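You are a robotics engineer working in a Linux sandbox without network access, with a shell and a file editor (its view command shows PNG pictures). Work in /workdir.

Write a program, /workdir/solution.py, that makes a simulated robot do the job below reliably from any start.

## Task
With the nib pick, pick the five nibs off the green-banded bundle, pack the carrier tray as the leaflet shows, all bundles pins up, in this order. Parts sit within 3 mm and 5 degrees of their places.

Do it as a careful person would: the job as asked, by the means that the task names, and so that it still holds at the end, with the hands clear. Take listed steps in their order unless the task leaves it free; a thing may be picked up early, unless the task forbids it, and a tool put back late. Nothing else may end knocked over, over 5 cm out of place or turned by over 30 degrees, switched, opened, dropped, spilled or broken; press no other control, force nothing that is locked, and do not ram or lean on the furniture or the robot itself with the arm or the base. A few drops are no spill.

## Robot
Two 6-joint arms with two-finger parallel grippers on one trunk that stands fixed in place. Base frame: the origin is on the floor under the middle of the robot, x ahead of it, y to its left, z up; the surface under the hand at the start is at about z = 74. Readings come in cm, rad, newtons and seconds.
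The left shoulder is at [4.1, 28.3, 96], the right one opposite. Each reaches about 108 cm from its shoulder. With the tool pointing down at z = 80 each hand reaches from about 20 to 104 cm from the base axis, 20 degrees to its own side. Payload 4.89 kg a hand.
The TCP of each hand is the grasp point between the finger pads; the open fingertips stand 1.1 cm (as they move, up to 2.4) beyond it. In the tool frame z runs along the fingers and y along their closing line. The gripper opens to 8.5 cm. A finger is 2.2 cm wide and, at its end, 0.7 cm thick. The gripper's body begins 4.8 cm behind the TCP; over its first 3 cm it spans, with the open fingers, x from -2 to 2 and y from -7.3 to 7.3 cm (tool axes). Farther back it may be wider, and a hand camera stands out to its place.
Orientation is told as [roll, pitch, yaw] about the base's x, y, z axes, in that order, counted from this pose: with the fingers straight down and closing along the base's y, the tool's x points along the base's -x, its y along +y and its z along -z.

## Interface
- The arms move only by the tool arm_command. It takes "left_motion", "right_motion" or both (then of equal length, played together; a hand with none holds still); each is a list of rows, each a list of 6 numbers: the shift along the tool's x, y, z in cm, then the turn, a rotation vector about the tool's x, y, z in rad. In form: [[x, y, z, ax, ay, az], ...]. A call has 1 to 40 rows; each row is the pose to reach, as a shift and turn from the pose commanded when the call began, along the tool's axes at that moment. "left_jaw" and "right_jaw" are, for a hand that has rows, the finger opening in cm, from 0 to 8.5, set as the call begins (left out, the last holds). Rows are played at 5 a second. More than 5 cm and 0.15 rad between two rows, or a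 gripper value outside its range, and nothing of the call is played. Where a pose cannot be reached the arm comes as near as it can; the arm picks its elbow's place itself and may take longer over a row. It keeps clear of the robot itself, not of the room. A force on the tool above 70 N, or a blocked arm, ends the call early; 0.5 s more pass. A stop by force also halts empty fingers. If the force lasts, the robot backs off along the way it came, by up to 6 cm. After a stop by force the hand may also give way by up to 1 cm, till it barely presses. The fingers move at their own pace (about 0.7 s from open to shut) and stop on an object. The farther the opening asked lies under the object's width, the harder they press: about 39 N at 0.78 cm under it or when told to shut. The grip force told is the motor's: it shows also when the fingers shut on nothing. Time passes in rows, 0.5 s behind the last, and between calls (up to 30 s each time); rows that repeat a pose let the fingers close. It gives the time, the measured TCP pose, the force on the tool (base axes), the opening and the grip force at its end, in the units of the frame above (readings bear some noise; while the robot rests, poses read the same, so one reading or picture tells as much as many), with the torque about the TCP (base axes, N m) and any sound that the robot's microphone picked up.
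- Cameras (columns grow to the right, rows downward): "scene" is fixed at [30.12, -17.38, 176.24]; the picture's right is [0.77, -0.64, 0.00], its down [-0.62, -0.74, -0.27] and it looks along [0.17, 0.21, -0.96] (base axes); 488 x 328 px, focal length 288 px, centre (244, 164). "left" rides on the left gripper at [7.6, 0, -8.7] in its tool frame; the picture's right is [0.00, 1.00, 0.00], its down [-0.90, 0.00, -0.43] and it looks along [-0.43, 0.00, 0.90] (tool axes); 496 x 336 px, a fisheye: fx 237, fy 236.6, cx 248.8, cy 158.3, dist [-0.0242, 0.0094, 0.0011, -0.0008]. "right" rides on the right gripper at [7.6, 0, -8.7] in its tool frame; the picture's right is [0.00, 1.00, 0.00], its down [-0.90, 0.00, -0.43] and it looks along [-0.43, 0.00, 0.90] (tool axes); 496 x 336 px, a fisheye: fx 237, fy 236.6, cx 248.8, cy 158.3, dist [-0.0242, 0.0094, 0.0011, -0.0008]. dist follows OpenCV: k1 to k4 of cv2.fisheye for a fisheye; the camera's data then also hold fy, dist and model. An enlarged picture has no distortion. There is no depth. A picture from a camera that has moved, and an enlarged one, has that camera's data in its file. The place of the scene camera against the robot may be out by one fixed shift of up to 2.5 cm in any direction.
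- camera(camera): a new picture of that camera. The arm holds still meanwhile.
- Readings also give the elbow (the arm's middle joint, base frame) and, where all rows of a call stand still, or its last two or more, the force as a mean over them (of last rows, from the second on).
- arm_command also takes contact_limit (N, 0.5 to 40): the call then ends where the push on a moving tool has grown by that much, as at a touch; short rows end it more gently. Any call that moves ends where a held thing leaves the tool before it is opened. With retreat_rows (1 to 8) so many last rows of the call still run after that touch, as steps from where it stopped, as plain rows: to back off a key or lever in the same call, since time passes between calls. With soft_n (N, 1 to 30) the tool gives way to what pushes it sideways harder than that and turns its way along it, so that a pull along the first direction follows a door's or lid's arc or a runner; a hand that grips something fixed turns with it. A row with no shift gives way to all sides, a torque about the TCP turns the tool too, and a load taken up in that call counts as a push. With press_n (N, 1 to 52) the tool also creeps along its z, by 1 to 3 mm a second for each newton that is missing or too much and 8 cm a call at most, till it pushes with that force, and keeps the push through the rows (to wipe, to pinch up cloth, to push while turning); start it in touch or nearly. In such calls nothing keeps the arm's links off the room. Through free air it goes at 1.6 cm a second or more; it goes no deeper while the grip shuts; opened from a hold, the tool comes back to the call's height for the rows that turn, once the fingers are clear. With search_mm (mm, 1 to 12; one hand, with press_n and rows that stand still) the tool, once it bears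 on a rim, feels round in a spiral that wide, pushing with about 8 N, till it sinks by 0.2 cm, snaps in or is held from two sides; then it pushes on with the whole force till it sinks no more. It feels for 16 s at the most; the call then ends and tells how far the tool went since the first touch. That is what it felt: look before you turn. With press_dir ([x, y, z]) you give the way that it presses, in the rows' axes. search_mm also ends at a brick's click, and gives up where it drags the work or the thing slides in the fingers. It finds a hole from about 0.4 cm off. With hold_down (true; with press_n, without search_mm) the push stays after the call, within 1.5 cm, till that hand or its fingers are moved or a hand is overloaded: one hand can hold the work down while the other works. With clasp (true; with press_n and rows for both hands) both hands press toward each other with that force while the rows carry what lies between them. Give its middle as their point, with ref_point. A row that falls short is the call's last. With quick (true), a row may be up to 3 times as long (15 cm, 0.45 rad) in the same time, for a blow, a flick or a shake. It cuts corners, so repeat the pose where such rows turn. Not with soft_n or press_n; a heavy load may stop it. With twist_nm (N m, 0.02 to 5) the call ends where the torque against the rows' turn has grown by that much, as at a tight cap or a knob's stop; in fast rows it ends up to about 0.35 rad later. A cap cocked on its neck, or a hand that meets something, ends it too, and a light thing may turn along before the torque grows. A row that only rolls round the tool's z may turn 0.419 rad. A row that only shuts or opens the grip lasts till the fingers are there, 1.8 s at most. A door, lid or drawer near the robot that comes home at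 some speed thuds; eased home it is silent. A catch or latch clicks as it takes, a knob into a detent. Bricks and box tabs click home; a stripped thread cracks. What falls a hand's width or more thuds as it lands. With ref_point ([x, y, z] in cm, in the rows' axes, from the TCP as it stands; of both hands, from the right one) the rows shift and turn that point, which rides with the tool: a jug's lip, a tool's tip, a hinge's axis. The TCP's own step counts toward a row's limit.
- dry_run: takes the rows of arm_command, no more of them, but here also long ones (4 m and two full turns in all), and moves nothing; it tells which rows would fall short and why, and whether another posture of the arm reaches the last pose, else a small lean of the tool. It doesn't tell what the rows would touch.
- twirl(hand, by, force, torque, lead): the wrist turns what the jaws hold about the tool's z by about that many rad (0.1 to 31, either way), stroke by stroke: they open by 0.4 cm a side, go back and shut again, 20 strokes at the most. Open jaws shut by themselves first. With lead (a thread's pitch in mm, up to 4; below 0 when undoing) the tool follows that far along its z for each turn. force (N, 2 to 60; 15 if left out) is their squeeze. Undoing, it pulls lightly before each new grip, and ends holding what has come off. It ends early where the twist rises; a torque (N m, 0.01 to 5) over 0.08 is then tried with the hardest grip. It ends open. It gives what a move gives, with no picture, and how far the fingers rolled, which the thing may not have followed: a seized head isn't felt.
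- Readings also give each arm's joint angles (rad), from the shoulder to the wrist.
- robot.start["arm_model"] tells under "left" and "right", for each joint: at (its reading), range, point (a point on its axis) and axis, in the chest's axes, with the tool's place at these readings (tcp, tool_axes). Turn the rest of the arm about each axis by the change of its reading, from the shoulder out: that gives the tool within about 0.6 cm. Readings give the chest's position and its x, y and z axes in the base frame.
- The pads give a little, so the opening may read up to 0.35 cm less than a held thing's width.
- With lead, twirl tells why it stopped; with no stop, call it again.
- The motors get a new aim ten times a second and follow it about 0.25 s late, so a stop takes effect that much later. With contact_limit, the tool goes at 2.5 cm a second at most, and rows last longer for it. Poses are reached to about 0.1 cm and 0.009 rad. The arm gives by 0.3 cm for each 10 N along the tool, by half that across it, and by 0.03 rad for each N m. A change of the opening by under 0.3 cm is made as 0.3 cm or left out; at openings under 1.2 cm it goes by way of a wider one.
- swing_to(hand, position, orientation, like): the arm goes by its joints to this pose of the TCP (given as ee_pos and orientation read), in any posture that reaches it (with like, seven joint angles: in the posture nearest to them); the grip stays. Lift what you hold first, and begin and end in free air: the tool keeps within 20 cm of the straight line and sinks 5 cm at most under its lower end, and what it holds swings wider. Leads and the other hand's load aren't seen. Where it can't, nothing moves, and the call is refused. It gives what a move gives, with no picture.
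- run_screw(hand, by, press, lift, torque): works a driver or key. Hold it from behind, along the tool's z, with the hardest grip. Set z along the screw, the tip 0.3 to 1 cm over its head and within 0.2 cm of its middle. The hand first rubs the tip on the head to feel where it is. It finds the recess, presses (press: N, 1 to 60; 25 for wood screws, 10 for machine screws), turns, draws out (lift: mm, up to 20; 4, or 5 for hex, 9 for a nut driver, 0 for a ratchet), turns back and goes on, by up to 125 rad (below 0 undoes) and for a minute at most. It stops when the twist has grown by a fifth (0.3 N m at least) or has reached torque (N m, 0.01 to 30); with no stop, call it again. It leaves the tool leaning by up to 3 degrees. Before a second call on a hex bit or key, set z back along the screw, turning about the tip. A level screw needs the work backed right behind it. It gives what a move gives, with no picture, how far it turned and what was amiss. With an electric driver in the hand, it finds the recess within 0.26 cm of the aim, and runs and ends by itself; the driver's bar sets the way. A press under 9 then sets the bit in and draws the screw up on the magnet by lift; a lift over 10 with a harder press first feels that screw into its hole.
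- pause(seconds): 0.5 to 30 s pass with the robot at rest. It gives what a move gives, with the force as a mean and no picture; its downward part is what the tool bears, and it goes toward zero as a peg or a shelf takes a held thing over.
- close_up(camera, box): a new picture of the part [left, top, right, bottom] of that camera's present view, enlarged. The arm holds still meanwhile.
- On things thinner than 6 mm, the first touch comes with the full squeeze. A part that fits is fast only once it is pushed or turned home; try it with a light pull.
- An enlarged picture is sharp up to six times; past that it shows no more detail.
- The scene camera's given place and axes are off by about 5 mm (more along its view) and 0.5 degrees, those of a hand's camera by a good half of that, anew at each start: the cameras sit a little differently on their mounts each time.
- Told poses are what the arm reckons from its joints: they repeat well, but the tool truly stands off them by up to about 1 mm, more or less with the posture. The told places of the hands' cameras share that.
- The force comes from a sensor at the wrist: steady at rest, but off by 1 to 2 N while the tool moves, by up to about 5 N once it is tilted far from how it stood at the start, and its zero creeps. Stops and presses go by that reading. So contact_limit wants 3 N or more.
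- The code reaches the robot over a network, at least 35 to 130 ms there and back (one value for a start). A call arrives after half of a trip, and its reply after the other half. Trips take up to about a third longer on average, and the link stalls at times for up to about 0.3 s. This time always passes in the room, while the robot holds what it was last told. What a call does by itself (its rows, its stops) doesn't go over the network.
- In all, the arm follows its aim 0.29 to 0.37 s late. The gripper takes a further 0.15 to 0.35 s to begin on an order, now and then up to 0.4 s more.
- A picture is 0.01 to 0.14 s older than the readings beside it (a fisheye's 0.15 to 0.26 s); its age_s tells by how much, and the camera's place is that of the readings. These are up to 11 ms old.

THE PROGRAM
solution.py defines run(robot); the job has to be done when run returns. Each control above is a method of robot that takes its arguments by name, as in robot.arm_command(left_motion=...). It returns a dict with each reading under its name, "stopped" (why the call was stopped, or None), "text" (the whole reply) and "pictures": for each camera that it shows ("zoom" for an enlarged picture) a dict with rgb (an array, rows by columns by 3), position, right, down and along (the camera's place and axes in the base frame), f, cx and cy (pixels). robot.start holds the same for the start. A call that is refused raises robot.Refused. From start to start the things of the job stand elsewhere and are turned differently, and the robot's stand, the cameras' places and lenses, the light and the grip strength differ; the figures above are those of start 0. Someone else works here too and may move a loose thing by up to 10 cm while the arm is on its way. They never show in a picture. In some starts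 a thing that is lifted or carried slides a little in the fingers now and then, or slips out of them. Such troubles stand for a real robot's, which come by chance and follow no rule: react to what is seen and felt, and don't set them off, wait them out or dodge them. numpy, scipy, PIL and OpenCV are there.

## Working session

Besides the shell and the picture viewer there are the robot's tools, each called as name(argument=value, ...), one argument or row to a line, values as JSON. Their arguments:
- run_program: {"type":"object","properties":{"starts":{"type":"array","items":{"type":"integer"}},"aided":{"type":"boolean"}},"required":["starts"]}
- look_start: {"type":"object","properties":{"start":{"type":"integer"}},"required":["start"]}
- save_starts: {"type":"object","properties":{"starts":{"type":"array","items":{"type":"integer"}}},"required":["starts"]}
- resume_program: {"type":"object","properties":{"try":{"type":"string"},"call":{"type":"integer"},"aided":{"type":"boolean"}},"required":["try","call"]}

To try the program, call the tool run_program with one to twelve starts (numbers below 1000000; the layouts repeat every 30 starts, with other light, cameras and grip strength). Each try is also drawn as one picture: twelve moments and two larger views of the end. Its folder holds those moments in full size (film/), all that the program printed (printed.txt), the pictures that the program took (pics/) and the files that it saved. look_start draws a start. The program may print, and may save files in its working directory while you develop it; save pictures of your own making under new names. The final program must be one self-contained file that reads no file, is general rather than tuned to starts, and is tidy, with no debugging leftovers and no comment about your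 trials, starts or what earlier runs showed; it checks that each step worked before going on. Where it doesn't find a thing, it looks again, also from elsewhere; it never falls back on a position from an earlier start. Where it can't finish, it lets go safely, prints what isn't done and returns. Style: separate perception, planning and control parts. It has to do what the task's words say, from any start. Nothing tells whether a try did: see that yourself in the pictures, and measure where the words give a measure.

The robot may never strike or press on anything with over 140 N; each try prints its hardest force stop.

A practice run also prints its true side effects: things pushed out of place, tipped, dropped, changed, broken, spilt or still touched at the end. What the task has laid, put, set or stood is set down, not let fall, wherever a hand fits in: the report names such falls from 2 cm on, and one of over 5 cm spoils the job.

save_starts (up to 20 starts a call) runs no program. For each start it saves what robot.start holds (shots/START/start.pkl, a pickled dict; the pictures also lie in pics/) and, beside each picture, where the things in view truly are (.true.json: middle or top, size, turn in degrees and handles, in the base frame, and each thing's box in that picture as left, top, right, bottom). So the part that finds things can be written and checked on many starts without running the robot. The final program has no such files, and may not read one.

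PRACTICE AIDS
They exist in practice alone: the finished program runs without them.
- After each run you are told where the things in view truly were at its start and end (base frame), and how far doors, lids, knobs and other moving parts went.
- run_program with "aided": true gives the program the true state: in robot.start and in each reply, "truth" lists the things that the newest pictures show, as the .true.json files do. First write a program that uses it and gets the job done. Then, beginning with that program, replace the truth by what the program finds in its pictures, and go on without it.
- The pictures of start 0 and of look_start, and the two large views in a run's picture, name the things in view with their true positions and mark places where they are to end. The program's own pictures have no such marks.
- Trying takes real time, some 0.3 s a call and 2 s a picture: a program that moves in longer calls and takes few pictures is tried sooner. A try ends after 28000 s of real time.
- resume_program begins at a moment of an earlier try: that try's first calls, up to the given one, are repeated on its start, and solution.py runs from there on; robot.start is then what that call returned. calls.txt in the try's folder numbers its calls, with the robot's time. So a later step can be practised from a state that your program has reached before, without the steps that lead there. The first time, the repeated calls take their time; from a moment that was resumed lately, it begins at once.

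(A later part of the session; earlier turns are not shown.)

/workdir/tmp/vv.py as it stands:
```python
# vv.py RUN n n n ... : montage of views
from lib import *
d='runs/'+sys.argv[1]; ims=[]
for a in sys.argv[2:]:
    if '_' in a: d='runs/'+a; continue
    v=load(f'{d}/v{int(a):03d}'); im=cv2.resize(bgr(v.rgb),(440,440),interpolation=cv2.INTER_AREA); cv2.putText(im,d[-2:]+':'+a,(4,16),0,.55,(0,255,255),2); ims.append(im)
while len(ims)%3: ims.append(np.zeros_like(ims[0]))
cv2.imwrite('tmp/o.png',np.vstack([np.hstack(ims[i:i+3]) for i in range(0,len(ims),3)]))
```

View /workdir/tmp/o.png

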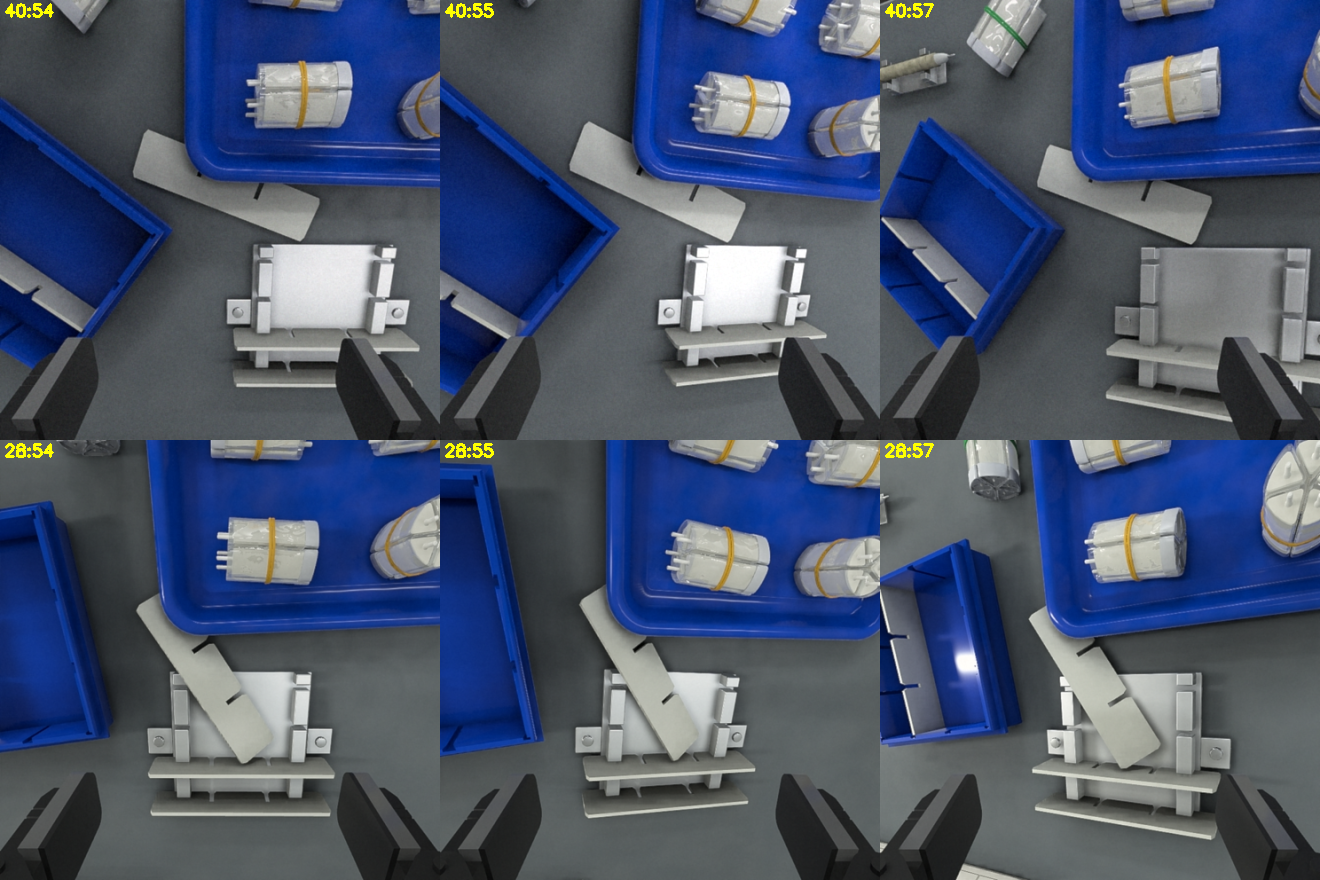

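```bash
cd /workdir && sed -n 1,330p src/k_plan.py
```

```text
# ---------------------------------------------------------- planning: grasps
# A grasp generator gives (cost, tool pose) for a thing's pose.

WIDTH = {"bundle": 4.03, "green bundle": 4.03, "divider": 0.3, "pick": 1.04, "hood": 2.5, "tray": 1.04}
WIDE, NARROW = 1.55, 0.78  # by how much the fingers open beyond a thing's width
TOP_GRIP = 6.53
STAND_OFF = 6.0


def is_flat(thing):
    return thing.kind == "divider" and lying(thing.pose) and not thing.askew


def grip_width(thing, tool):
    """How wide a thing is between the fingers."""
    if abs(tool.R[:, 1] @ thing.pose.R[:, 2]) > 0.7:
        return DIVIDER_HEIGHT if thing.kind == "divider" else PINS
    return WIDTH[thing.kind]


def span(thing, tool):
    """How far the fingers must be apart to pass over a thing that may stand askew between them."""
    if thing.kind == "divider" and not lying(thing.pose) and not thing.askew:
        return DIVIDER_THICK + 2 * abs(tool.local(crest_of(thing.pose).p)[1])
    return grip_width(thing, tool)


def top_grasps(tray, pose):
    """Straight down on a standing bundle; the tray's diagonals are among the directions."""
    for yaw in wrap(tray.pose.yaw + np.radians(np.arange(0, 180, 15)), np.pi):
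        yield abs(yaw) / 3, Pose(pose.p + UP * TOP_GRIP, tool_axes(yaw))


def leaning_grasps(pose):
    """On a bundle's pin half, leaning toward the pins, so that it can be stood up or laid down."""
    axis = pose.R[:, 2]
    backs = [heading(a) for a in np.radians(np.arange(0, 360, 30))] if upright(pose) else [UP]
    spots = ((4.3, 0.8), (3.6, 0.8), (4.3, 1.35))
    for back, lean, (along, out), camera in itertools.product(backs, np.radians([45, 37, 53, 29]), spots, (-1, 1)):
        axes = axes_along(-(axis * np.sin(lean) + back * np.cos(lean)), camera * np.cross(axis, back))
        tool = Pose(pose.p + axis * along + back * out, axes)
        if pose.local(tool(gripper_cloud(5.6)))[:, 2].min() > 0.6:
            yield abs(lean - np.pi / 4) * 2 - along / 2 + out - axes[2, 0] / 4, tool


def shifting_grasps(pose):
    """On a lying bundle that is hemmed in: straight down across it or end to end, else at a slant."""
    ways = [(along, 0.0, WIDTH["bundle"]) for along in (3.0, 1.8, 4.2, 0.8, 5.2, 0.0)] + [(PINS / 2, np.pi / 2, PINS)]
    for (along, swing, width), depth, flip in itertools.product(ways, (1.0, 0.5), (0, np.pi)):
        tips = Pose(pose(UP * along) - UP * depth, tool_axes(bearing(pose.R[:, 2]) + swing + flip))
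        yield abs(along - 3) / 3 + swing / 3 - depth, tips @ Pose(-UP * fingertip(width))
    yield from ((cost + 4, tool) for cost, tool in askew_bundle_grasps(pose))


def askew_bundle_grasps(pose):
    """From any side that is open above; along the axis only where nothing else serves and the pins are up."""
    axis = pose.R[:, 2] * np.copysign(1, pose.R[2, 2] + 1e-3)
    leans = np.radians([0, 20, 45] + [70, 90] * bool(upright(pose)))
    for lean, angle, along, depth in itertools.product(leans, np.radians(np.arange(0, 360, 22.5)), (0, 1.1, 2.0), (1.0, 0.5)):
        back = pose.R @ heading(angle)
        way_in = -(axis * np.sin(lean) + back * np.cos(lean))
        for camera in (-1, 1) if way_in[2] < -0.55 else ():
            tips = Pose(pose(UP * RIM / 2) + axis * along - back * depth * np.cos(lean), axes_along(way_in, camera * np.cross(axis, back)))
            yield 2 * way_in[2] + along / 2 - depth + 2 * (lean > 1), backed(tips, fingertip(WIDTH["bundle"]))


def working_grasp(pose):
    """Leaning back from the pick's needle, so that the hand's camera looks along it."""
    yield 0.0, Pose(pose.p - pose.R[:, 0] + UP * 1.3, tool_axes(pose.yaw + np.pi, -np.pi / 4))


def stowing_grasps(pose):
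    """Square on the pick, where the fingers will pass the posts of its rest."""
    for along, depth, roll, yaw in itertools.product((-0.55, 0.3, -1.4, 3.9, -5.1), (0.4, 0.25, 0.1), (0, 0.3, -0.3), (0, np.pi)):
        tips = pose @ Pose([along, 0, 0], turn([roll, 0, 0])) @ Pose(-UP * depth, tool_axes(yaw))
        yield abs(along + 0.55) / 5 - 2 * depth + abs(roll) + yaw / 10, backed(tips, fingertip(WIDTH["pick"]))


def divider_grasps(bench, pose):
    """On the faces of a standing divider; a far one is leant toward the robot or taken off its middle."""
    crest, racked = crest_of(pose), bench.floor(pose.p) > TABLE
    tilts = (0, 0.04, -0.04, 0.08, -0.08) if racked else (0, 0.08, -0.08, 0.16, -0.16, 0.25, -0.25, 0.35, -0.35)
    pivot, depths = (DIVIDER_HEIGHT, (2.25, 1.8)) if racked else (0.75, (2.25, 1.5))
    for yaw, tilt, pitch, depth in itertools.product((0, np.pi), tilts, (0, 0.2, -0.2), depths):
        tips = crest @ Pose(-UP * pivot, turn([tilt, 0, 0])) @ Pose(UP * (pivot - depth), tool_axes(yaw, pitch))
        yield (2 + 2.5 * depth) * abs(tilt) + 3 * abs(pitch) - depth / 2, tips @ Pose(-UP * fingertip(0.3))


def edge_grasps(pose):
    """Across a flat divider, near an end, so that the other hand can take its middle."""
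    for along, end, yaw in itertools.product((6.3, 5.5, 7.0, 7.4, 7.7, 7.9, 4.0, 0.0), (-1, 1), (0, np.pi)):
        tips = Pose(pose.p - UP * 0.02, about_z(pose.yaw)) @ Pose([end * along, 0, 0], tool_axes(yaw))
        yield abs(along - 6.3), tips @ Pose(-UP * fingertip(DIVIDER_HEIGHT))


def askew_divider_grasps(pose):
    """Across its edges from the upper face, or on its faces from the upper edge."""
    face, edge = (pose.R[:, axis] * np.copysign(1, pose.R[2, axis]) for axis in (1, 2))
    ways = [(face, edge, -depth, DIVIDER_HEIGHT, 6.3) for depth in (0.5, 0.25, 0.05)]
    ways += [(edge, face, DIVIDER_HEIGHT / 2 - depth, DIVIDER_THICK, 0.0) for depth in (1.6, 1.1, 0.7)]
    spots = (-7.3, -6.3, -5.3, -4.0, -1.2, 0.0, 1.2, 4.0, 5.3, 6.3, 7.3)
    for (out, across, height, width, best), along, pitch, camera in itertools.product(ways, spots, (0, 0.35, -0.35), (-1, 1)):
        way_in = -turn(across * pitch) @ out
        if way_in[2] < -0.4:
            tips = Pose(pose([along, 0, 0]) + out * height, axes_along(way_in, camera * across))
            yield 2 * way_in[2] + abs(abs(along) - best) / 8 + height + 2 * abs(pitch), backed(tips, fingertip(width))


def knob_grasps(pose):
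    """On the hood's knob, square to its sides; pitched where that helps to reach it."""
    for quarter, pitch in itertools.product(range(4), (0, 0.2, 0.35, 0.5, 0.65)):
        tips = pose @ Pose(UP * (HOOD_ROOF + 0.2 + 1.1 * np.sin(pitch)), tool_axes(quarter * np.pi / 2, pitch))
        yield 2 * pitch + abs(wrap(pose.yaw + quarter * np.pi / 2)) / 5, tips @ Pose(-UP * fingertip(2.5))


def wall_grasps(pose):
    """On a wall of the tray, over its flange."""
    for quarter, along, yaw, pitch in itertools.product(range(4), (0, -5, 5), (0, np.pi), (0, 0.25, 0.5)):
        tips = pose @ Pose(R=about_z(quarter * np.pi / 2)) @ Pose([along, 7.87, 2.2], tool_axes(yaw, pitch))
        yield pitch + abs(along) / 15, tips @ Pose(-UP * fingertip(1.0))


def backed(tool, distance):
    """The tool drawn back along its fingers."""
    return tool @ Pose(-UP * distance)


def wrist_is_clear(arm, bench, tool):
    """Whether the wrist, which hangs low behind a tool that leans outward, stays over the things."""
    joints = arm.chain(arm.posture(tool))[1][3:5]
    underside = filled(np.vstack([joint + ring(5.0, -6.8, 8) for joint in joints]), 2.0)
    return underside[:, 2].min() > TABLE + 1 and bench.distances(underside).min() > 0


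def workable_grasps(arm, bench, thing, grasps):
    """Some grasps that an arm can reach and that leave room for the fingers, each with its opening, the best first."""
    rated = []
    for cost, tool in sorted(grasps(thing.pose), key=lambda grasp: grasp[0]):
        if rated and cost > min(grasp[0] for grasp in rated):
            break
        if thing.askew and bench.clearance(tool, grip_width(thing, tool), [thing]) < 0:
            continue
        ease = min(arm.ease(tool), arm.ease(backed(tool, 2.5)))
        if ease < 0.02 or arm.ease(arm.within(backed(tool, STAND_OFF))) < 0 or not wrist_is_clear(arm, bench, tool):
            continue
        for narrower, opening in enumerate(span(thing, tool) + np.array([WIDE, NARROW])):
            room = min(bench.clearance(backed(tool, d), opening, [thing]) + d / 5 for d in (0, 1, 2.5, STAND_OFF))
            if room > thing.margin:
                rated.append((cost + 0.1 / (room + 0.05) + 0.05 / ease + 0.2 * narrower, tool, opening))
    return [grasp[1:] for grasp in sorted(rated, key=lambda grasp: grasp[0])]


def centred(kind, held):
    """A thing's pose in the tool frame once the closing fingers have lined it up."""
    if kind == "tray" or kind in BUNDLES and abs(held.R[1, 2]) > 0.7:
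        return held
    for axis in {"divider": np.argsort(np.abs(held.R[1]))[:2], "pick": (0,)}.get(kind, (2,)):
        line = held.R[:, axis]
        held = Pose(held.p, turn(np.cross(line, unit(line * [1, 0, 1]))) @ held.R)
    return Pose(held.p * [1, 0, 1], held.R)


def way_out(bench, thing):
    """A small sideways shift that lets a flat divider rise past what overhangs it."""
    points = thing.pose(thing.cloud()) + np.outer(np.arange(0.1, 2.6, 0.4), UP)[:, None]
    room = lambda shift: min(bench.distances(points + shift, [thing]).min(), 0.3) - np.linalg.norm(shift) / 10
    return max((thing.pose.R[:, 2] * [1, 1, 0] * aside for aside in np.arange(-0.6, 0.61, 0.1)), key=room)


def sliding_shifts(arm, bench, thing, body, angles):
    """Level shifts with which to begin a way of one or two legs that slides a thing's points onto free table in reach; the best first."""
    steps = np.arange(-33, 33.1, 1.0)
    bodies = body + lattice(steps, steps, [0]).reshape(len(steps), len(steps), 1, 3)
    distances = np.minimum(bench.distances(bodies, [thing]), bodies[..., 0] - bench.front)
    worth = np.minimum(distances.min(axis=-1), 2.5) + np.minimum(arm.slack(bodies.mean(axis=-2)), 1.0)
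    legs = [heading(angle) * far for angle in angles for far in (4, 6, 8, 12, 16)]
    ways = np.array(list(itertools.product(legs, [np.zeros(3)] + legs)))
    stations = np.cumsum(np.repeat(ways / 8, 8, axis=1), axis=1)
    along = lambda values: ndimage.map_coordinates(values, np.moveaxis(stations[..., :2] - steps[0], -1, 0), order=1)
    overlaps = along(np.mean(distances < 0, axis=-1)).reshape(len(ways), 2, -1).mean(axis=-1)
    costs = np.sum(np.linalg.norm(ways, axis=-1) * ([0.1, 0.11] + 4 * overlaps), axis=1) - along(worth)[:, -1]
    return [legs[index] for index in np.argsort(costs.reshape(len(legs), -1).min(axis=1))]


def resting_on(spot, axes):
    """The tool pose in which the lowest part of the shut fingertips rests on a point."""
    points = gripper_cloud(0.0) @ axes.T
    lowest = points[:, 2].min()
    return Pose(spot - [*points[points[:, 2] < lowest + 0.25, :2].mean(axis=0), lowest], axes)


def raking_lines(arm, bench, thing, yaw):
    """Where to set the fingertips and how to shift them: on top of a thing, or behind a flat divider, which would not follow."""
    pose, spot = thing.pose, thing.middle + UP * WIDTH[thing.kind] / 2
    if thing.kind == "divider":
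        edge = pose.R[:, 2] * np.sign(pose.R[2, 2])
        spot, pose = pose.p + edge * DIVIDER_HEIGHT / 2 * (edge[2] > 0.85), Pose(pose.p, about_z(yaw) @ turn([np.pi / 2, 0, 0]))
    body, pushed = pose(thing.cloud()), spot[2] < TABLE + 0.6
    angles = yaw + np.radians((0, 70, 90, 110, 180, 250, 270, 290) if pushed else range(0, 360, 20))
    for shift in sliding_shifts(arm, bench, thing, body + UP * (TABLE + 0.15 - body[:, 2].min()), angles):
        if pushed:
            behind = 1.8 + (DIVIDER_HALF if abs(unit(shift) @ heading(yaw)) > 0.9 else DIVIDER_HEIGHT / 2)
            yield np.array([*spot[:2], TABLE]) - unit(shift) * behind, shift + unit(shift)
        else:
            yield spot, shift


def raking_stroke(arm, bench, thing):
    """A pose of the tool with shut fingers, and the level shift that draws a thing toward free table; or None."""
    yaw, outward = bearing(thing.pose.R[:, 2 if thing.kind in BUNDLES else 0]), bearing(thing.middle - arm.points[0])
    lines, square = list(raking_lines(arm, bench, thing, yaw)), outward + wrap(yaw - outward, np.pi / 2)
    for room, (spot, shift), lean, quarters in itertools.product((0.3, -0.1), lines, (0, 0.15, 0.3, 0.45, 0.6), (0, 2, 1, 3)):
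        tool = resting_on(spot, turn(heading(outward - np.pi / 2) * lean) @ tool_axes(square + quarters * np.pi / 2))
        stroke = (tool.shifted(shift * share + UP * 0.35) for share in np.linspace(0, 1, 9))
        if all(bench.clearance(step, 0.0, [thing]) > room and arm.ease(step) > 0.05 for step in stroke):
            return tool, shift
    return None


def nearest_grasp(grasps, former):
    return min((tool for _, tool in grasps), key=lambda tool: pose_distance(tool, former), default=None)


# ---------------------------------------------------------- planning: places

CELLS = [np.array([i, j, 0.0]) * CELL + UP * TRAY_FLOOR for i in (-1, 0, 1) for j in (-1, 0, 1) if i or j]
MIDDLE_CELL = UP * TRAY_FLOOR
HOOD_SEAT = Pose(UP * TRAY_LEDGE)

# Two dividers with the slots up, then two across them with the slots down.
DIVIDER_SEATS = [Pose(R=about_z(layer * np.pi / 2)) @ Pose([0, side * SLOT, TRAY_FLOOR + DIVIDER_HEIGHT / 2], way_up)
                 for layer, way_up in enumerate((np.eye(3), HALF_TURN)) for side in (-1, 1)]

# Heights over the seat: to hover at, of its mouth, and under which a thing is in; then the step
# of a sideways search for the mouth, and the push in N that tells of a stop.
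Fit = collections.namedtuple("Fit", "hover mouth sunk play push")
FITS = {"bundle": Fit(8.2, 3.8, 1.5, 0.25, 4), "divider": Fit(6.2, 3.95, 1.7, 0.13, 6), "hood": Fit(5.4, 1.12, 0.85, 0.2, 5)}
FITS["green bundle"] = FITS["bundle"]


def seat_under(tray, thing):
    """The seat that a thing is seen to be in, or None."""
    seats = {"bundle": map(Pose, CELLS), "green bundle": [Pose(MIDDLE_CELL)], "divider": DIVIDER_SEATS, "hood": [HOOD_SEAT]}
    pose = tray.inverse() @ thing.pose
    return next((seat for seat in seats.get(thing.kind, []) if np.linalg.norm(pose.p - seat.p) < 0.8 and pose.R[:, 2] @ seat.R[:, 2] > 0.9), None)


def equivalent_seats(kind, seat, held):
    """The poses in the tray that are as good as `seat`, for a thing held at `held` in the tool frame."""
    if kind in BUNDLES:
        facing = bearing(held.R.T @ [-1.0, 0, 0])
        return [Pose(seat.p, about_z(np.pi / 4 + k * np.pi / 2 - facing)) for k in range(4)]
    count = 4 if kind == "hood" else 2
    return [seat @ Pose(R=about_z(k * 2 * np.pi / count)) for k in range(count)]


def easiest_seat(arm, bench, kind, seat, held):
    """The equivalent seat that the arm serves best, or None."""
    tray, rated = bench.one("tray").pose, []
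    for option in equivalent_seats(kind, seat, held):
        tool = tray @ option @ held.inverse()
        ease = min(arm.ease(tool), arm.ease(tool.shifted(UP * 7)))
        if ease > 0.02 and bench.before_backdrop(tool(gripper_cloud(4.0))).min() > 0.5:
            rated.append((abs(wrap(bearing(-tool.R[:, 0]) - bearing(tool.p - arm.points[0]))) + 0.1 / ease, option))
    return min(rated, key=lambda pair: pair[0])[1] if rated else None


def tray_slack(arms, bench, tray):
    """By how much the places in a tray lie within reach and before the backdrop."""
    cells = tray(CELLS)
    left, right = (arms[name].slack(cells) for name in HANDS)
    order = np.argsort(right - left)
    dividers = arms["left"].slack(tray([seat.p for seat in DIVIDER_SEATS]))
    return min(left[order[:4]].min(), right[order[4:]].min(), dividers.min(), bench.before_backdrop(cells).min() - 2.5)


def tray_moves(arms, bench, without):
    """Poses with everything in reach that the tray can be slid to, the nearest first."""
    tray = bench.one("tray")
    rim = np.vstack([filled(box(8.4, 0, z, z, y=8.4), 1.0) @ about_z(k * np.pi / 2).T for k in range(4) for z in (0.2, 2.0, 3.2)])
    room = lambda pose: bench.distances(pose(rim), [tray] + bench.packed() + without).min()
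    steps = itertools.product(np.arange(-30, 9, 1.0), np.arange(-18, 18.1, 1.5), np.radians([0, -15, 15, -28, 28]))
    steps = sorted(steps, key=lambda step: np.hypot(*step[:2]) + 12 * abs(step[2]))
    least = min(room(tray.pose) - 0.1, 0.5)
    for margin, (dx, dy, dyaw) in itertools.product((0.8, 0.1), steps):
        goal = Pose(tray.pose.p + [dx, dy, 0], about_z(dyaw) @ tray.pose.R)
        if tray_slack(arms, bench, goal) > margin and goal(rim)[:, 0].min() > bench.front and room(goal) > margin + 0.4:
            if all(room(tray.pose.blend(goal, share)) > least for share in np.arange(0.1, 1, 0.1)):
                yield goal


def sliding_grasps(arm, bench, goal, pose):
    """The grasps on the tray's wall that also serve where it is slid to."""
    for (cost, tool), (_, there) in zip(wall_grasps(pose), wall_grasps(goal)):
        if arm.ease(there) > 0.1 and bench.clearance(there, WIDTH["tray"] + WIDE, bench.all("tray") + bench.packed()) > 0.3:
            yield cost, tool


def free_spots(arm, bench, near, without, radius):
    """Places in a bin or on the table with `radius` cm of room round them, the nearest first."""
    grid = np.moveaxis(np.mgrid[-30:30.1:1.5, -60:60.1:1.5], 0, -1).reshape(-1, 2)
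    spots = np.column_stack([near[:2] + grid, np.full(len(grid), TABLE)])
    spots = spots[(spots[:, 0] > bench.front + radius + 1) & (arm.slack(spots) > 3)]
    ys = [thing.pose.p[1] for thing in bench.all("bin")]
    spots = spots[(spots[:, 1] > min(ys) - 20 + radius) & (spots[:, 1] < max(ys) + 20 - radius)]
    spots[:, 2] = [bench.floor(spot) for spot in spots]
    blocks = [block for thing in bench.things if thing not in without for block in thing.blocks()]
    blocks += [Block(Pose([*point[:2], TABLE]), (3.0, 3.0, 4.0), 3.0) for point in bench.avoided]
    room = np.min([block.distances(spots + UP * z) for block in blocks for z in (0.3, 2.0)] + [bench.before_backdrop(spots) - 4], axis=0)
    cost = np.linalg.norm((spots - near)[:, :2], axis=1) / 6 - np.minimum(room, radius + 2)
    return [spots[i] for i in np.argsort(cost) if room[i] > radius]


def resting_pose(thing, held):
    """How a held thing can rest on a level floor at the origin, turned so that the side to take it from looks along x."""
    base = Pose()
    if thing.kind in BUNDLES and held.R[2, 2] > (-0.8 if thing.askew else -0.3):
        axes = levelling(TOOL_DOWN @ held.R[:, 2]) @ TOOL_DOWN @ held.R
        return Pose([-BAND, 0, 2.0], about_z(-bearing(axes[:, 2])) @ axes)
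    if thing.kind == "divider":
        upward = 1 + int(np.abs(held.R[2, 1:]).argmax())
        side = -np.sign(held.R[2, upward])
        base = Pose(UP * thing.shape[0].half[upward], turn([side * np.pi / 2 if upward == 1 else (side < 0) * np.pi, 0, 0]))
    return Pose(R=about_z(-bearing(base.R @ held.R.T @ [-0.3, 0, -1]))) @ base


def free_place(arm, bench, thing, held, near, keep_off):
    """A pose in which a held thing can be put down with room to take it again, or None."""
```

```bash
cd /workdir && grep -n "Could not\|rake\|take \|DROP\|drop" runs/040_start143/log.txt | cut -c1-200 | head -30; echo; grep -n "Could not\|rake\|take \|DROP\|drop" runs/040_start139/log.txt | cut -c1-200 | head -14; grep -n "round\|fallen" runs/040_start139/log.txt | cut -c1-330 | sed -n 1,24p
```

```text
20:[122 c65 v28] take divider [66.816 19.135 76.1  ] [66.816 19.135 78.143] [ 0.  0. -1.] 1.85
24:[152 c74 v29] Could not yet fit the dividers: the divider slipped out of the left hand.
25:[152 c74 v29]   at persist:2735 > pack_dividers:2829 > perching_seat:2998 > seat:2582 > hover:2568 > travel:2126 > dropping_fly:2986
34:[165 c82 v33] take divider [62.114  7.759 76.403] [59.295  9.518 79.243] [-0.202  0.217 -0.955] 5.35
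43:[268 c111 v37] take divider [54.051 -8.877 76.1  ] [54.051 -8.877 78.143] [ 0.  0. -1.] 1.85
48:[315 c118 v38] Could not yet fit the dividers: the divider slipped out of the right hand.
49:[315 c118 v38]   at persist:2735 > pack_dividers:2829 > perching_seat:2998 > seat:2582 > hover:2568 > travel:2126 > dropping_fly:2974 > fly:2110 > follow:2095 > play:2073 > feel_load:2082
55:[327 c126 v42] rake [70.471 -4.833 76.379] [ 0.  0. -1.] [-3.218 -3.827  0.   ]
57:[372 c131 v42] Could not yet fit the dividers: the divider had to be drawn free.
63:[385 c139 v46] rake [66.623 -7.697 76.379] [ 0.  0. -1.] [-1.985 -4.589  0.   ]
65:[430 c144 v46] Could not yet fit the dividers: the divider had to be drawn free.
71:[443 c152 v50] take divider [ 63.429 -15.008  74.15 ] [ 57.017 -12.2    76.391] [ 0.  0. -1.] 5.35
73:[478 c155 v51] Could not yet fit the dividers: the divider is not where it was.
79:[490 c163 v55] take divider [ 63.415 -14.997  74.15 ] [ 56.998 -12.2    76.391] [ 0.  0. -1.] 5.35
81:[525 c166 v56] Could not yet fit the dividers: the divider is not where it was.
87:[538 c174 v60] take divider [ 63.428 -14.978  74.15 ] [ 57.012 -12.177  76.391] [ 0.  0. -1.] 5.35
89:[572 c177 v61] Could not yet fit the dividers: the divider is not where it was.
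95:[584 c185 v65] take divider [ 63.417 -14.972  74.15 ] [ 57.003 -12.17   76.391] [ 0.  0. -1.] 5.35
97:[619 c188 v66] Could not yet fit the dividers: the divider is not where it was.
103:[631 c196 v70] take divider [ 63.412 -15.02   74.15 ] [ 56.994 -12.225  76.391] [ 0.  0. -1.] 5.35
105:[666 c199 v71] Could not yet fit the dividers: the divider is not where it was.
111:[678 c207 v75] take divider [ 63.429 -14.985  74.15 ] [ 57.018 -12.175  76.391] [ 0.  0. -1.] 5.35
113:[713 c210 v76] Could not yet fit the dividers: the divider is not where it was.

21:[122 c63 v28] take tray [97.452  0.285 74.087] [89.574  0.766 78.622] [ 0.004 -0.247 -0.969] 2.59
23:[140 c65 v29] Could not yet fit the dividers: the tray is not where it was.
27:[145 c67 v30] take tray [94.775  6.456 74.   ] [94.226 14.33  78.535] [ 0.247 -0.001 -0.969] 2.59
34:[176 c80 v32] take divider [85.553 27.636 76.1  ] [85.553 27.636 78.143] [ 0.  0. -1.] 1.85
50:[212 c98 v37] take divider [101.678  26.089  76.1  ] [101.29   26.209  78.842] [ 0.236 -0.073 -0.969] 2.2211059388817826
54:[233 c107 v38] Could not yet fit the dividers: the divider slipped out of the left hand.
55:[233 c107 v38]   at persist:2735 > pack_dividers:2829 > perching_seat:2998 > seat:2582 > hover:2568 > travel:2126 > dropping_fly:2986
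60:[244 c115 v42] take divider [94.185 19.134 76.1  ] [94.185 19.134 78.143] [ 0.  0. -1.] 1.08
62:[277 c117 v43] Could not yet fit the dividers: the divider is not where it was.
69:[289 c125 v47] take divider [94.227 19.324 76.1  ] [93.863 19.018 78.095] [ 0.152  0.128 -0.98 ] 1.8500000000000076
71:[325 c128 v48] Could not yet fit the dividers: the divider is not where it was.
79:[341 c137 v52] take divider [94.36  19.397 76.1  ] [94.36  19.397 78.143] [ 0.  0. -1.] 1.08
81:[374 c139 v53] Could not yet fit the dividers: the divider is not where it was.
89:[386 c147 v57] take divider [94.25  19.334 76.1  ] [93.886 19.028 78.095] [ 0.152  0.128 -0.98 ] 1.850000000000001
12:[122 c63 v28] round divider LEVEL STEREO
17:[122 c63 v28] round divider LEVEL [97.3 28.9 76.1] t180 (err 0.30 t180) [85.6 27.6 76.1] t0 (err 0.22 t0) [93.8 29.  76.1] t180 (err 0.24 t180) [101.7  26.1  76.1] t0 (err 0.23 t0) STEREO
56:[244 c115 v42] round divider LEVEL STEREO
58:[244 c115 v42] round divider LEVEL [94.2 19.1 76.1] t0 (err 1.46 t36) STEREO
64:[289 c125 v47] round divider LEVEL STEREO
67:[289 c125 v47] round divider LEVEL [97.  29.1 76.1] t180 (err 0.20 t175) [94.2 19.3 76.1] t0 (err 1.52 t36) STEREO
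73:[341 c137 v52] round divider LEVEL STEREO
77:[341 c137 v52] round divider LEVEL [97.  29.1 76.1] t180 (err 0.20 t175) [94.4 19.4 76.1] t0 (err 1.46 t36) [93.9 28.8 76.1] t180 (err 0.31 t180) STEREO
83:[386 c147 v57] round divider LEVEL STEREO
87:[386 c147 v57] round divider LEVEL [97.  29.1 76.1] t180 (err 0.20 t175) [93.8 28.8 76.1] t180 (err 0.29 t180) [94.3 19.3 76.1] t0 (err 1.51 t36) STEREO
93:[438 c159 v62] round divider LEVEL STEREO
97:[438 c159 v62] round divider LEVEL [97.  29.1 76.1] t180 (err 0.20 t175) [94.3 19.4 76.1] t0 (err 1.48 t36) [93.9 28.8 76.1] t180 (err 0.31 t180) STEREO
103:[485 c170 v67] round divider LEVEL STEREO
107:[485 c170 v67] round divider LEVEL [97.  29.1 76.1] t180 (err 0.20 t175) [93.9 29.  76.1] t180 (err 0.26 t180) [94.3 19.3 76.1] t0 (err 1.48 t36) STEREO
113:[536 c182 v72] round divider LEVEL STEREO
117:[536 c182 v72] round divider LEVEL [97.  29.1 76.1] t180 (err 0.20 t175) [94.2 19.2 76.1] t0 (err 1.50 t36) [93.8 28.8 76.1] t180 (err 0.30 t180) STEREO
123:[588 c194 v77] round divider LEVEL STEREO
127:[588 c194 v77] round divider LEVEL [97.  29.1 76.1] t180 (err 0.20 t175) [94.2 19.3 76.1] t0 (err 1.50 t36) [93.9 28.8 76.1] t180 (err 0.32 t180) STEREO
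133:[640 c206 v82] round divider LEVEL STEREO
137:[640 c206 v82] round divider LEVEL [97.  29.1 76.1] t180 (err 0.20 t175) [93.9 28.8 76.1] t180 (err 0.31 t180) [94.4 19.5 76.1] t0 (err 1.44 t36) STEREO
```

```bash
cd /workdir && python3 tmp/vv.py 040_start143 39 43 47 51 040_start139 39 40 42 43 29; sed -n 50,72p runs/040_start143/log.txt | cut -c1-220; sed -n 21,26p runs/040_start139/log.txt | cut -c1-200
```

```text
[327 c126 v42] fallen divider [68.172 -7.698 74.646] 89.0 0.59 0.92
[327 c126 v42] fallen divider [68.172 -7.698 74.646] 89.0 0.59 0.92
[327 c126 v42] round divider LEVEL [68.1 -7.6 74.1] t90 (err 0.39 t90) STEREO [68.2 -7.7 74.6] t89 (err 0.19 t90) [68.2 -7.7 74.6] t89 (err 0.19 t90)
[327 c126 v42] round divider LEVEL [68.1 -7.6 74.1] t90 (err 0.39 t90) STEREO
[327 c126 v42] looked for divider [68.054 -8.324 76.   ] 0.0 [([68.1, -7.6, 74.1], 0)]
[327 c126 v42] rake [70.471 -4.833 76.379] [ 0.  0. -1.] [-3.218 -3.827  0.   ]
[365 c129 v42]    reply right stopped in row 9 (right hand): CONTACT [-0.003  0.002 -1.231] [ 0.5 -0.6  0.1] 0.0 []
[372 c131 v42] Could not yet fit the dividers: the divider had to be drawn free.
[372 c131 v42]   at persist:2735 > pack_dividers:2820 > stand_up:2530 > take:2439
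[385 c139 v46] fallen divider [ 65.218 -11.102  74.648] 90.0 0.59 0.91
[385 c139 v46] round divider LEVEL [ 65.2 -11.1  74.1] t90 (err 0.47 t90) STEREO [ 65.2 -11.1  74.6] t90 (err 0.11 t90)
[385 c139 v46] round divider LEVEL [ 65.2 -11.1  74.1] t90 (err 0.47 t90) STEREO
[385 c139 v46] looked for divider [ 65.852 -10.304  76.   ] 0.0 [([65.2, -11.1, 74.1], 0)]
[385 c139 v46] rake [66.623 -7.697 76.379] [ 0.  0. -1.] [-1.985 -4.589  0.   ]
[423 c142 v46]    reply right stopped in row 7 (right hand): CONTACT [ 0.05  -0.019 -1.241] [-0.2 -0.2  0.2] 0.0 []
[430 c144 v46] Could not yet fit the dividers: the divider had to be drawn free.
[430 c144 v46]   at persist:2735 > pack_dividers:2820 > stand_up:2530 > take:2439
[443 c152 v50] fallen divider [ 63.457 -15.044  74.654] 90.0 0.58 0.91
[443 c152 v50] round divider LEVEL [ 63.4 -15.   74.1] t90 (err 0.46 t90) STEREO [ 63.5 -15.   74.7] t90 (err 0.10 t90)
[443 c152 v50] round divider LEVEL [ 63.4 -15.   74.1] t90 (err 0.46 t90) STEREO
[443 c152 v50] looked for divider [ 63.781 -14.266  76.   ] 0.0 [([63.4, -15.0, 74.1], 0)]
[443 c152 v50] take divider [ 63.429 -15.008  74.15 ] [ 57.017 -12.2    76.391] [ 0.  0. -1.] 5.35
[478 c155 v51] refit divider 0.0
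[122 c63 v28] take tray [97.452  0.285 74.087] [89.574  0.766 78.622] [ 0.004 -0.247 -0.969] 2.59
[140 c65 v29] refit tray 0.0
[140 c65 v29] Could not yet fit the dividers: the tray is not where it was.
[140 c65 v29]   at persist:2735 > pack_dividers:2822 > bring_tray:2632 > take:2441 > approach:2427 > check:2377 > confirm:2370
[145 c67 v30] looked for tray [97.452  0.285 76.   ] 0.0 [([94.8, 6.5, 74.0], 0)]
[145 c67 v30] tray goal [78.775  0.456 74.   ] 0.0
```

View /workdir/tmp/o.png

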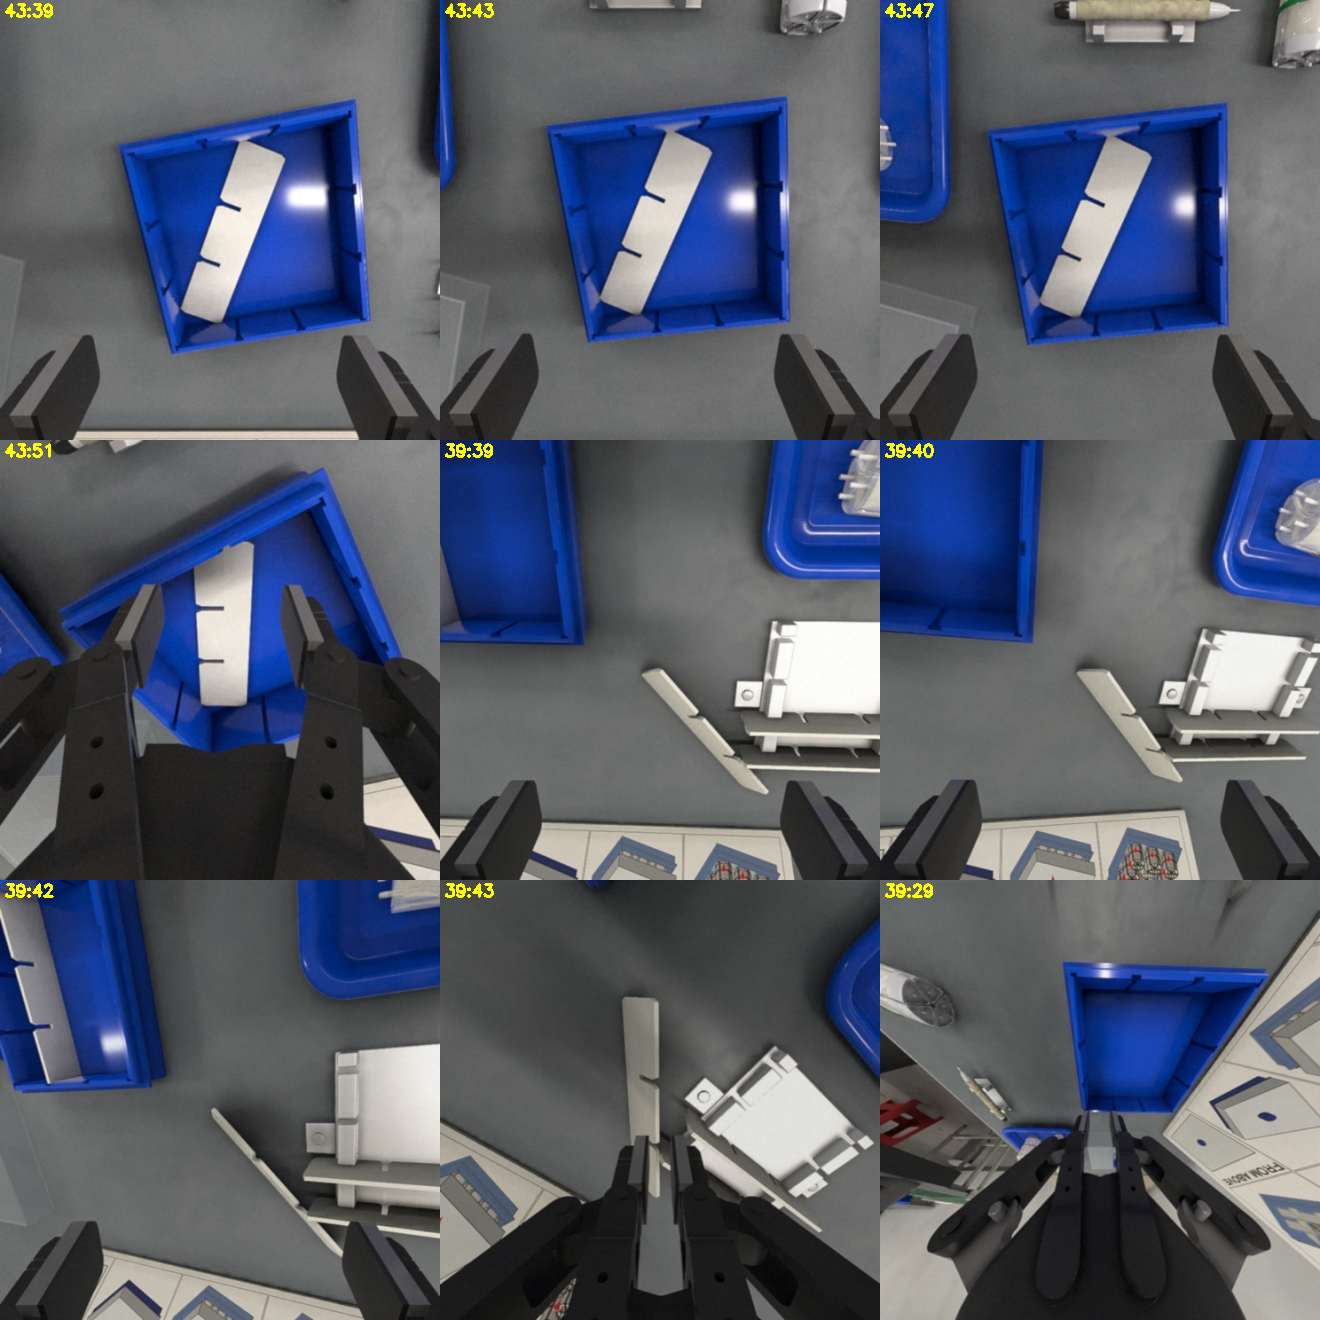

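```bash
cd /workdir && cp -r src src_bak_042 && sed -n 330,420p src/k_plan.py && cat tmp/tf.py | head -40 && cat tmp/deval2.py | head -30 && cat tmp/dropd.py
```

```text
    """A pose in which a held thing can be put down with room to take it again, or None."""
    base, width = resting_pose(thing, held), grip_width(thing, thing.pose @ held.inverse())
    body, yaws = base(thing.cloud()), np.radians(sorted(range(0, 360, 30), key=lambda degrees: abs(degrees - 180)))
    spots = [spot for spot in free_spots(arm, bench, near, [thing], 9.0 if thing.kind == "hood" else 3.0)
             if all(apart(spot, point) > 15.5 for point in keep_off) and (spot[2] == TABLE or thing.kind in BUNDLES)]
    for room, spot, yaw in itertools.product((2.2, 0.7) if lying(base) else (0.7,), spots[:100] + spots[100::3], yaws):
        place = Pose(spot, about_z(yaw))
        tool = place @ base @ held.inverse()
        if (place(body)[:, 0].min() > bench.front and bench.distances(place(body), [thing]).min() > room
                and min(arm.ease(tool), arm.ease(tool.shifted(UP * 9))) > 0.2 and wrist_is_clear(arm, bench, tool)
                and bench.clearance(tool.shifted(UP * 1.0 * (width == DIVIDER_HEIGHT)), width + WIDE, [thing]) > 0.55):
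            return place @ base
    return None


def hand_over(arms, bench, giver, held, slots_up):
    """Tool poses for the hand that holds a divider by its edges, and for the other, which takes it by its faces."""
    slant = np.array([0, SIDE[giver], 1]) / np.sqrt(2)
    face, slots = slant * -np.sign(held.R[2, 1]), slant * [1, -1, 1] * (1 if slots_up else -1)
    options = []
    for swing, yaw in itertools.product((0, 0.3, -0.3), (0, np.pi)):
        divider = Pose([bench.front + 14, bench.middle_line(), bench.top() + 5],
                       about_z(swing) @ np.column_stack([np.cross(face, slots), face, slots]))
        giving, crest = divider @ held.inverse(), divider @ Pose(R=np.eye(3) if slots_up else HALF_TURN)
        along = crest.local(giving(UP * fingertip(DIVIDER_HEIGHT)))[0]
        taking = crest @ Pose([np.copysign(max(0.8, 6.3 - abs(along)), -along), 0, 0.1 + fingertip(0.3)], tool_axes(yaw))
        options.append((min(arms[giver].ease(giving), arms[OTHER[giver]].ease(taking), 0.5) - abs(swing) / 10, giving, taking))
    return max(options, key=lambda option: option[0])[1:]


# The green bundle is held with its cap toward the right hand, whose needle comes up at it from the side.

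CAP_NORMAL = np.array([0.0, -0.966, 0.259])
PICKING_AXES = tool_axes(-np.pi / 2, -np.pi / 3)


def showing_pose(bench, held):
    """The pose in which the held green bundle shows its cap, over the free strip between the bins."""
    back = np.cross(CAP_NORMAL, [1.0, 0, 0])
    frame = Pose([bench.front + 11, bench.middle_line() + 3, bench.top() + 6.5],
                 np.column_stack([back, np.cross(back, CAP_NORMAL), -CAP_NORMAL]))
    return frame @ Pose(R=about_z(-bearing(held.R.T @ -UP)))


def needle_at(point, held):
    """The tool pose that puts the held pick's needle at a point."""
    return Pose(point - PICKING_AXES @ held([NEEDLE, 0, 0]), PICKING_AXES)


def vantage(arm, bench, target, distance, yaw=0.0, pitch=-0.15, lean=0.0, roll=0.0):
    """A tool pose from which the hand's camera sees a point from about that distance, or None."""
    outward = bearing(np.asarray(target) - arm.points[0])
    for extra in np.arange(0, 0.9, 0.1):
        axes = turn(heading(outward + np.pi / 2) * -extra) @ turn(heading(yaw) * lean) @ tool_axes(yaw, pitch) @ about_z(roll)
        for reach in np.arange(distance, distance + 16, 2.0):
            tool = Pose(np.asarray(target) - axes @ (CAMERA_AT + reach * (CAMERA_AXIS + [0.11, 0, 0.05])), axes)
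            points = tool(gripper_cloud(8.5))
            if points[:, 2].min() > bench.top() + 5 and bench.before_backdrop(points).min() > 2:
                break
        if arm.ease(tool) > 0.1 and bench.before_backdrop(points).min() > 2:
            return tool
    return None


def sweep(arm, start, joints, goal, spacing):
    """Poses along a straight way to `goal`, turning the way that the joints allow."""
    there = arm.posture(goal)
    if there is None:
        raise Trouble(f"a hand cannot reach {goal.p.round()}")
    first, last = (turn_vector(pose.R @ arm.chain(q)[0].R.T) for pose, q in ((start, joints), (goal, there)))
    count = 1 + int(max(np.linalg.norm(goal.p - start.p) / spacing, np.abs(there - joints).max() / 0.11))
    return [Pose(start.p + (goal.p - start.p) * share,
                 turn(first * (1 - share) + last * share) @ arm.chain(joints + (there - joints) * share)[0].R)
            for share in np.linspace(0, 1, count + 1)]


def way_over(arm, bench, start, joints, goal, cloud):
    """Poses that lead to `goal`, or to over it, with gripper and load (`cloud`) above everything and before the backdrop."""
    poses = sweep(arm, start, joints, goal, 4.0)
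    lifts = np.array([max(0.0, bench.top() + 1.2 - pose(cloud)[:, 2].min()) for pose in poses])
    lifts[1:-1] = ndimage.maximum_filter1d(lifts, 3)[1:-1]
    way = []
    for index, (pose, lift) in enumerate(zip(poses, lifts)):
        pose = pose.shifted(UP * lift)
        if 0 < index < len(poses) - 1:
            pose = pose.shifted([np.clip(bench.before_backdrop(pose(cloud)).min() - 1.5, -10, 0), 0, 0])
        way.append(arm.within(pose) if lift or 0 < index < len(poses) - 1 else pose)
    return way
from lib import *
import lib,time; lib.log=lambda *a:None
S=pickle.load(open('tmp/sets.pkl','rb'))
MID={'bundle':[0,0,3.39],'green bundle':[0,0,3.39],'hood':[0,0,3.2]}
ims=[]
for i in map(int,sys.argv[1:]):
    d,kind,ns,T=S[i]; views=[load(f'{d}/v{n:03d}') for n in ns]; c=np.array([T['centre'][0]+2,T['centre'][1]-3,76.0])
    t=time.time(); F=fallen(kind,views,c,12); t=time.time()-t
    print(i,d[5:],kind,T['centre'],T['tilt'],'time',round(t,1))
    for _,p,s,sh in F[:3]: print('    ',round(s,2),round(sh,2),(p(MID.get(kind,[0,0,0]))-T['centre']).round(2),'tilt',np.degrees(np.arccos(p.R[2,2])).round())
    se=SEARCHES[kind]()
    for v in views[:3]:
        ims.append(cv2.resize(draw(v,[p(np.vstack([q.first for q in se.probes])) for _,p,s,sh in F[:2]],s=1),(400,400),interpolation=cv2.INTER_AREA))
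cv2.imwrite('tmp/o.png',np.vstack([np.hstack(ims[i:i+3]) for i in range(0,len(ims),3)]))
import sys; sys.path.insert(0,'tmp')
import lib; from lib import *
sets=pickle.load(open('tmp/dsets.pkl','rb')); C={**pickle.load(open('tmp/dcache0.pkl','rb')),**pickle.load(open('tmp/dcache1.pkl','rb'))}
VV=pickle.load(open('tmp/dviews.pkl','rb'))
def eyes(n):
    v=View.__new__(View); v.__dict__.update(VV[n]); v.eye=Pose(*v.eye); return v
stat=collections.Counter(); errs=[]; M=[]
lib.log=lambda *a:M.append(a[1])
for i,(names,p,T) in enumerate(sets):
    V=[eyes(n) for n in names]; M.clear()
    lib.crests=lambda v,c,hf,h:[Crest(v,Pose(cp,cR),sc*sh,np.mean(nd)) for cp,cR,sc,sh,nd,bl in C[i][V.index(v),h] if sc>.125 and sh>.5 and nd and bl<.15]
    used=set(); msg=[]
    for c,m in zip(standing_dividers(V,p,12,(0.2,2.0,4.3)),M):
        mid=c.p; t=min(T,key=lambda t:np.linalg.norm(mid-t['centre'])); e=mid-t['centre']; st=min(t['tilt'],180-t['tilt'])<12
        if np.linalg.norm(e)<0.8 and st:
            used.add(id(t)); stat['ok']+=1; errs.append(np.r_[about_z(c.yaw).T@e,m])
            if abs(e[2])>.45: msg.append(f'Z {e.round(2)} {t["centre"]}')
            if upright(c)!=(t['tilt']<90): stat['wayup']+=1; msg.append(f'WAYUP t{t["tilt"]} z{t["centre"][2]}')
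        else: stat['false']+=1; msg.append(f'FALSE {mid.round(1)} m{m:.2f} e{e.round(1)} t{t["tilt"]}')
    for t in T:
        if id(t) not in used and min(t['tilt'],180-t['tilt'])<12 and apart(t['centre'],p)<10: stat['miss']+=1; msg.append(f'MISS {t["centre"]} t{t["tilt"]}')
    if msg: print(i,names[0][5:-4],*msg)
errs=np.array(errs); print(dict(stat),errs.mean(0),errs.std(0),np.abs(errs).max(0),np.percentile(errs[:,3],[0,2,10,50]))

import random
DROP = dict(rng=None, count={}, p={'divider': 0.6}, nibs=True)
_fly = Hand.fly
def dropping_fly(self, goal, jaw=None):
    if DROP['rng'] is None: DROP['rng'] = random.Random(int(abs(self.robot.start['left_ee_pos'][0] * 1000 + self.robot.start['right_ee_pos'][1] * 77777)))
    rng, thing = DROP['rng'], self.load
    fresh = thing and self.aim.p[2] < 88 and self.held is not DROP.get('held')
    if fresh: DROP['held'] = self.held
    if not fresh or DROP['count'].get(id(thing), 0) >= 1 or rng.random() > DROP['p'].get(thing.kind, 0):
        return _fly(self, goal, jaw)
    DROP['count'][id(thing)] = DROP['count'].get(id(thing), 0) + 1
    poses = [self.aim]
    for g in way_over(self.arm, self.bench, self.aim, self.joints, goal, self.cloud()) + [goal]:
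        if np.abs(poses[-1].twist_to(g)).max() > 1e-6: poses += self.line(g, 3.0, poses[-1])
    poses = poses[1:] + poses[-1:] * 4
    k = rng.randint(1, min(8, len(poses) - 4))
    self.play(poses[:k], touching=True)
    self.load = None
    self.play(poses[k:k + 4], jaw=self.width + 0.7, touching=True)
    self.set_jaw(0.0)
    thing.pose = self.pose @ self.held
    raise thing.missing(f"the {thing.kind} slipped out of the {self.name} hand")
Hand.fly = dropping_fly
if not DROP['nibs']: Job.pick_nibs = lambda self: None
_steps = Job.steps
Job.steps = lambda self: [_steps(self)[0], _steps(self)[2]]
_seat = Handler.seat
def perching_seat(self, hand, seat):
    thing, rack = hand.load, self.bench.one('rack').pose
    if len(self.bench.packed()) == 3 and not DROP.get('perched') and DROP['rng'].random() < 0.5:
        DROP['perched'] = True; DROP['count'][id(thing)] = 1
        self.set_down(hand, Pose(rack([3.4, 0.6, 3.6]), thing.pose.R))
        raise thing.missing('perched by the test')
    return _seat(self, hand, seat)
Handler.seat = perching_seat
_look = Scout.look
def capped_look(self, *a, **k):
    if time.process_time() > 900: raise Trouble('test cap')
    return _look(self, *a, **k)
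Scout.look = capped_look
```

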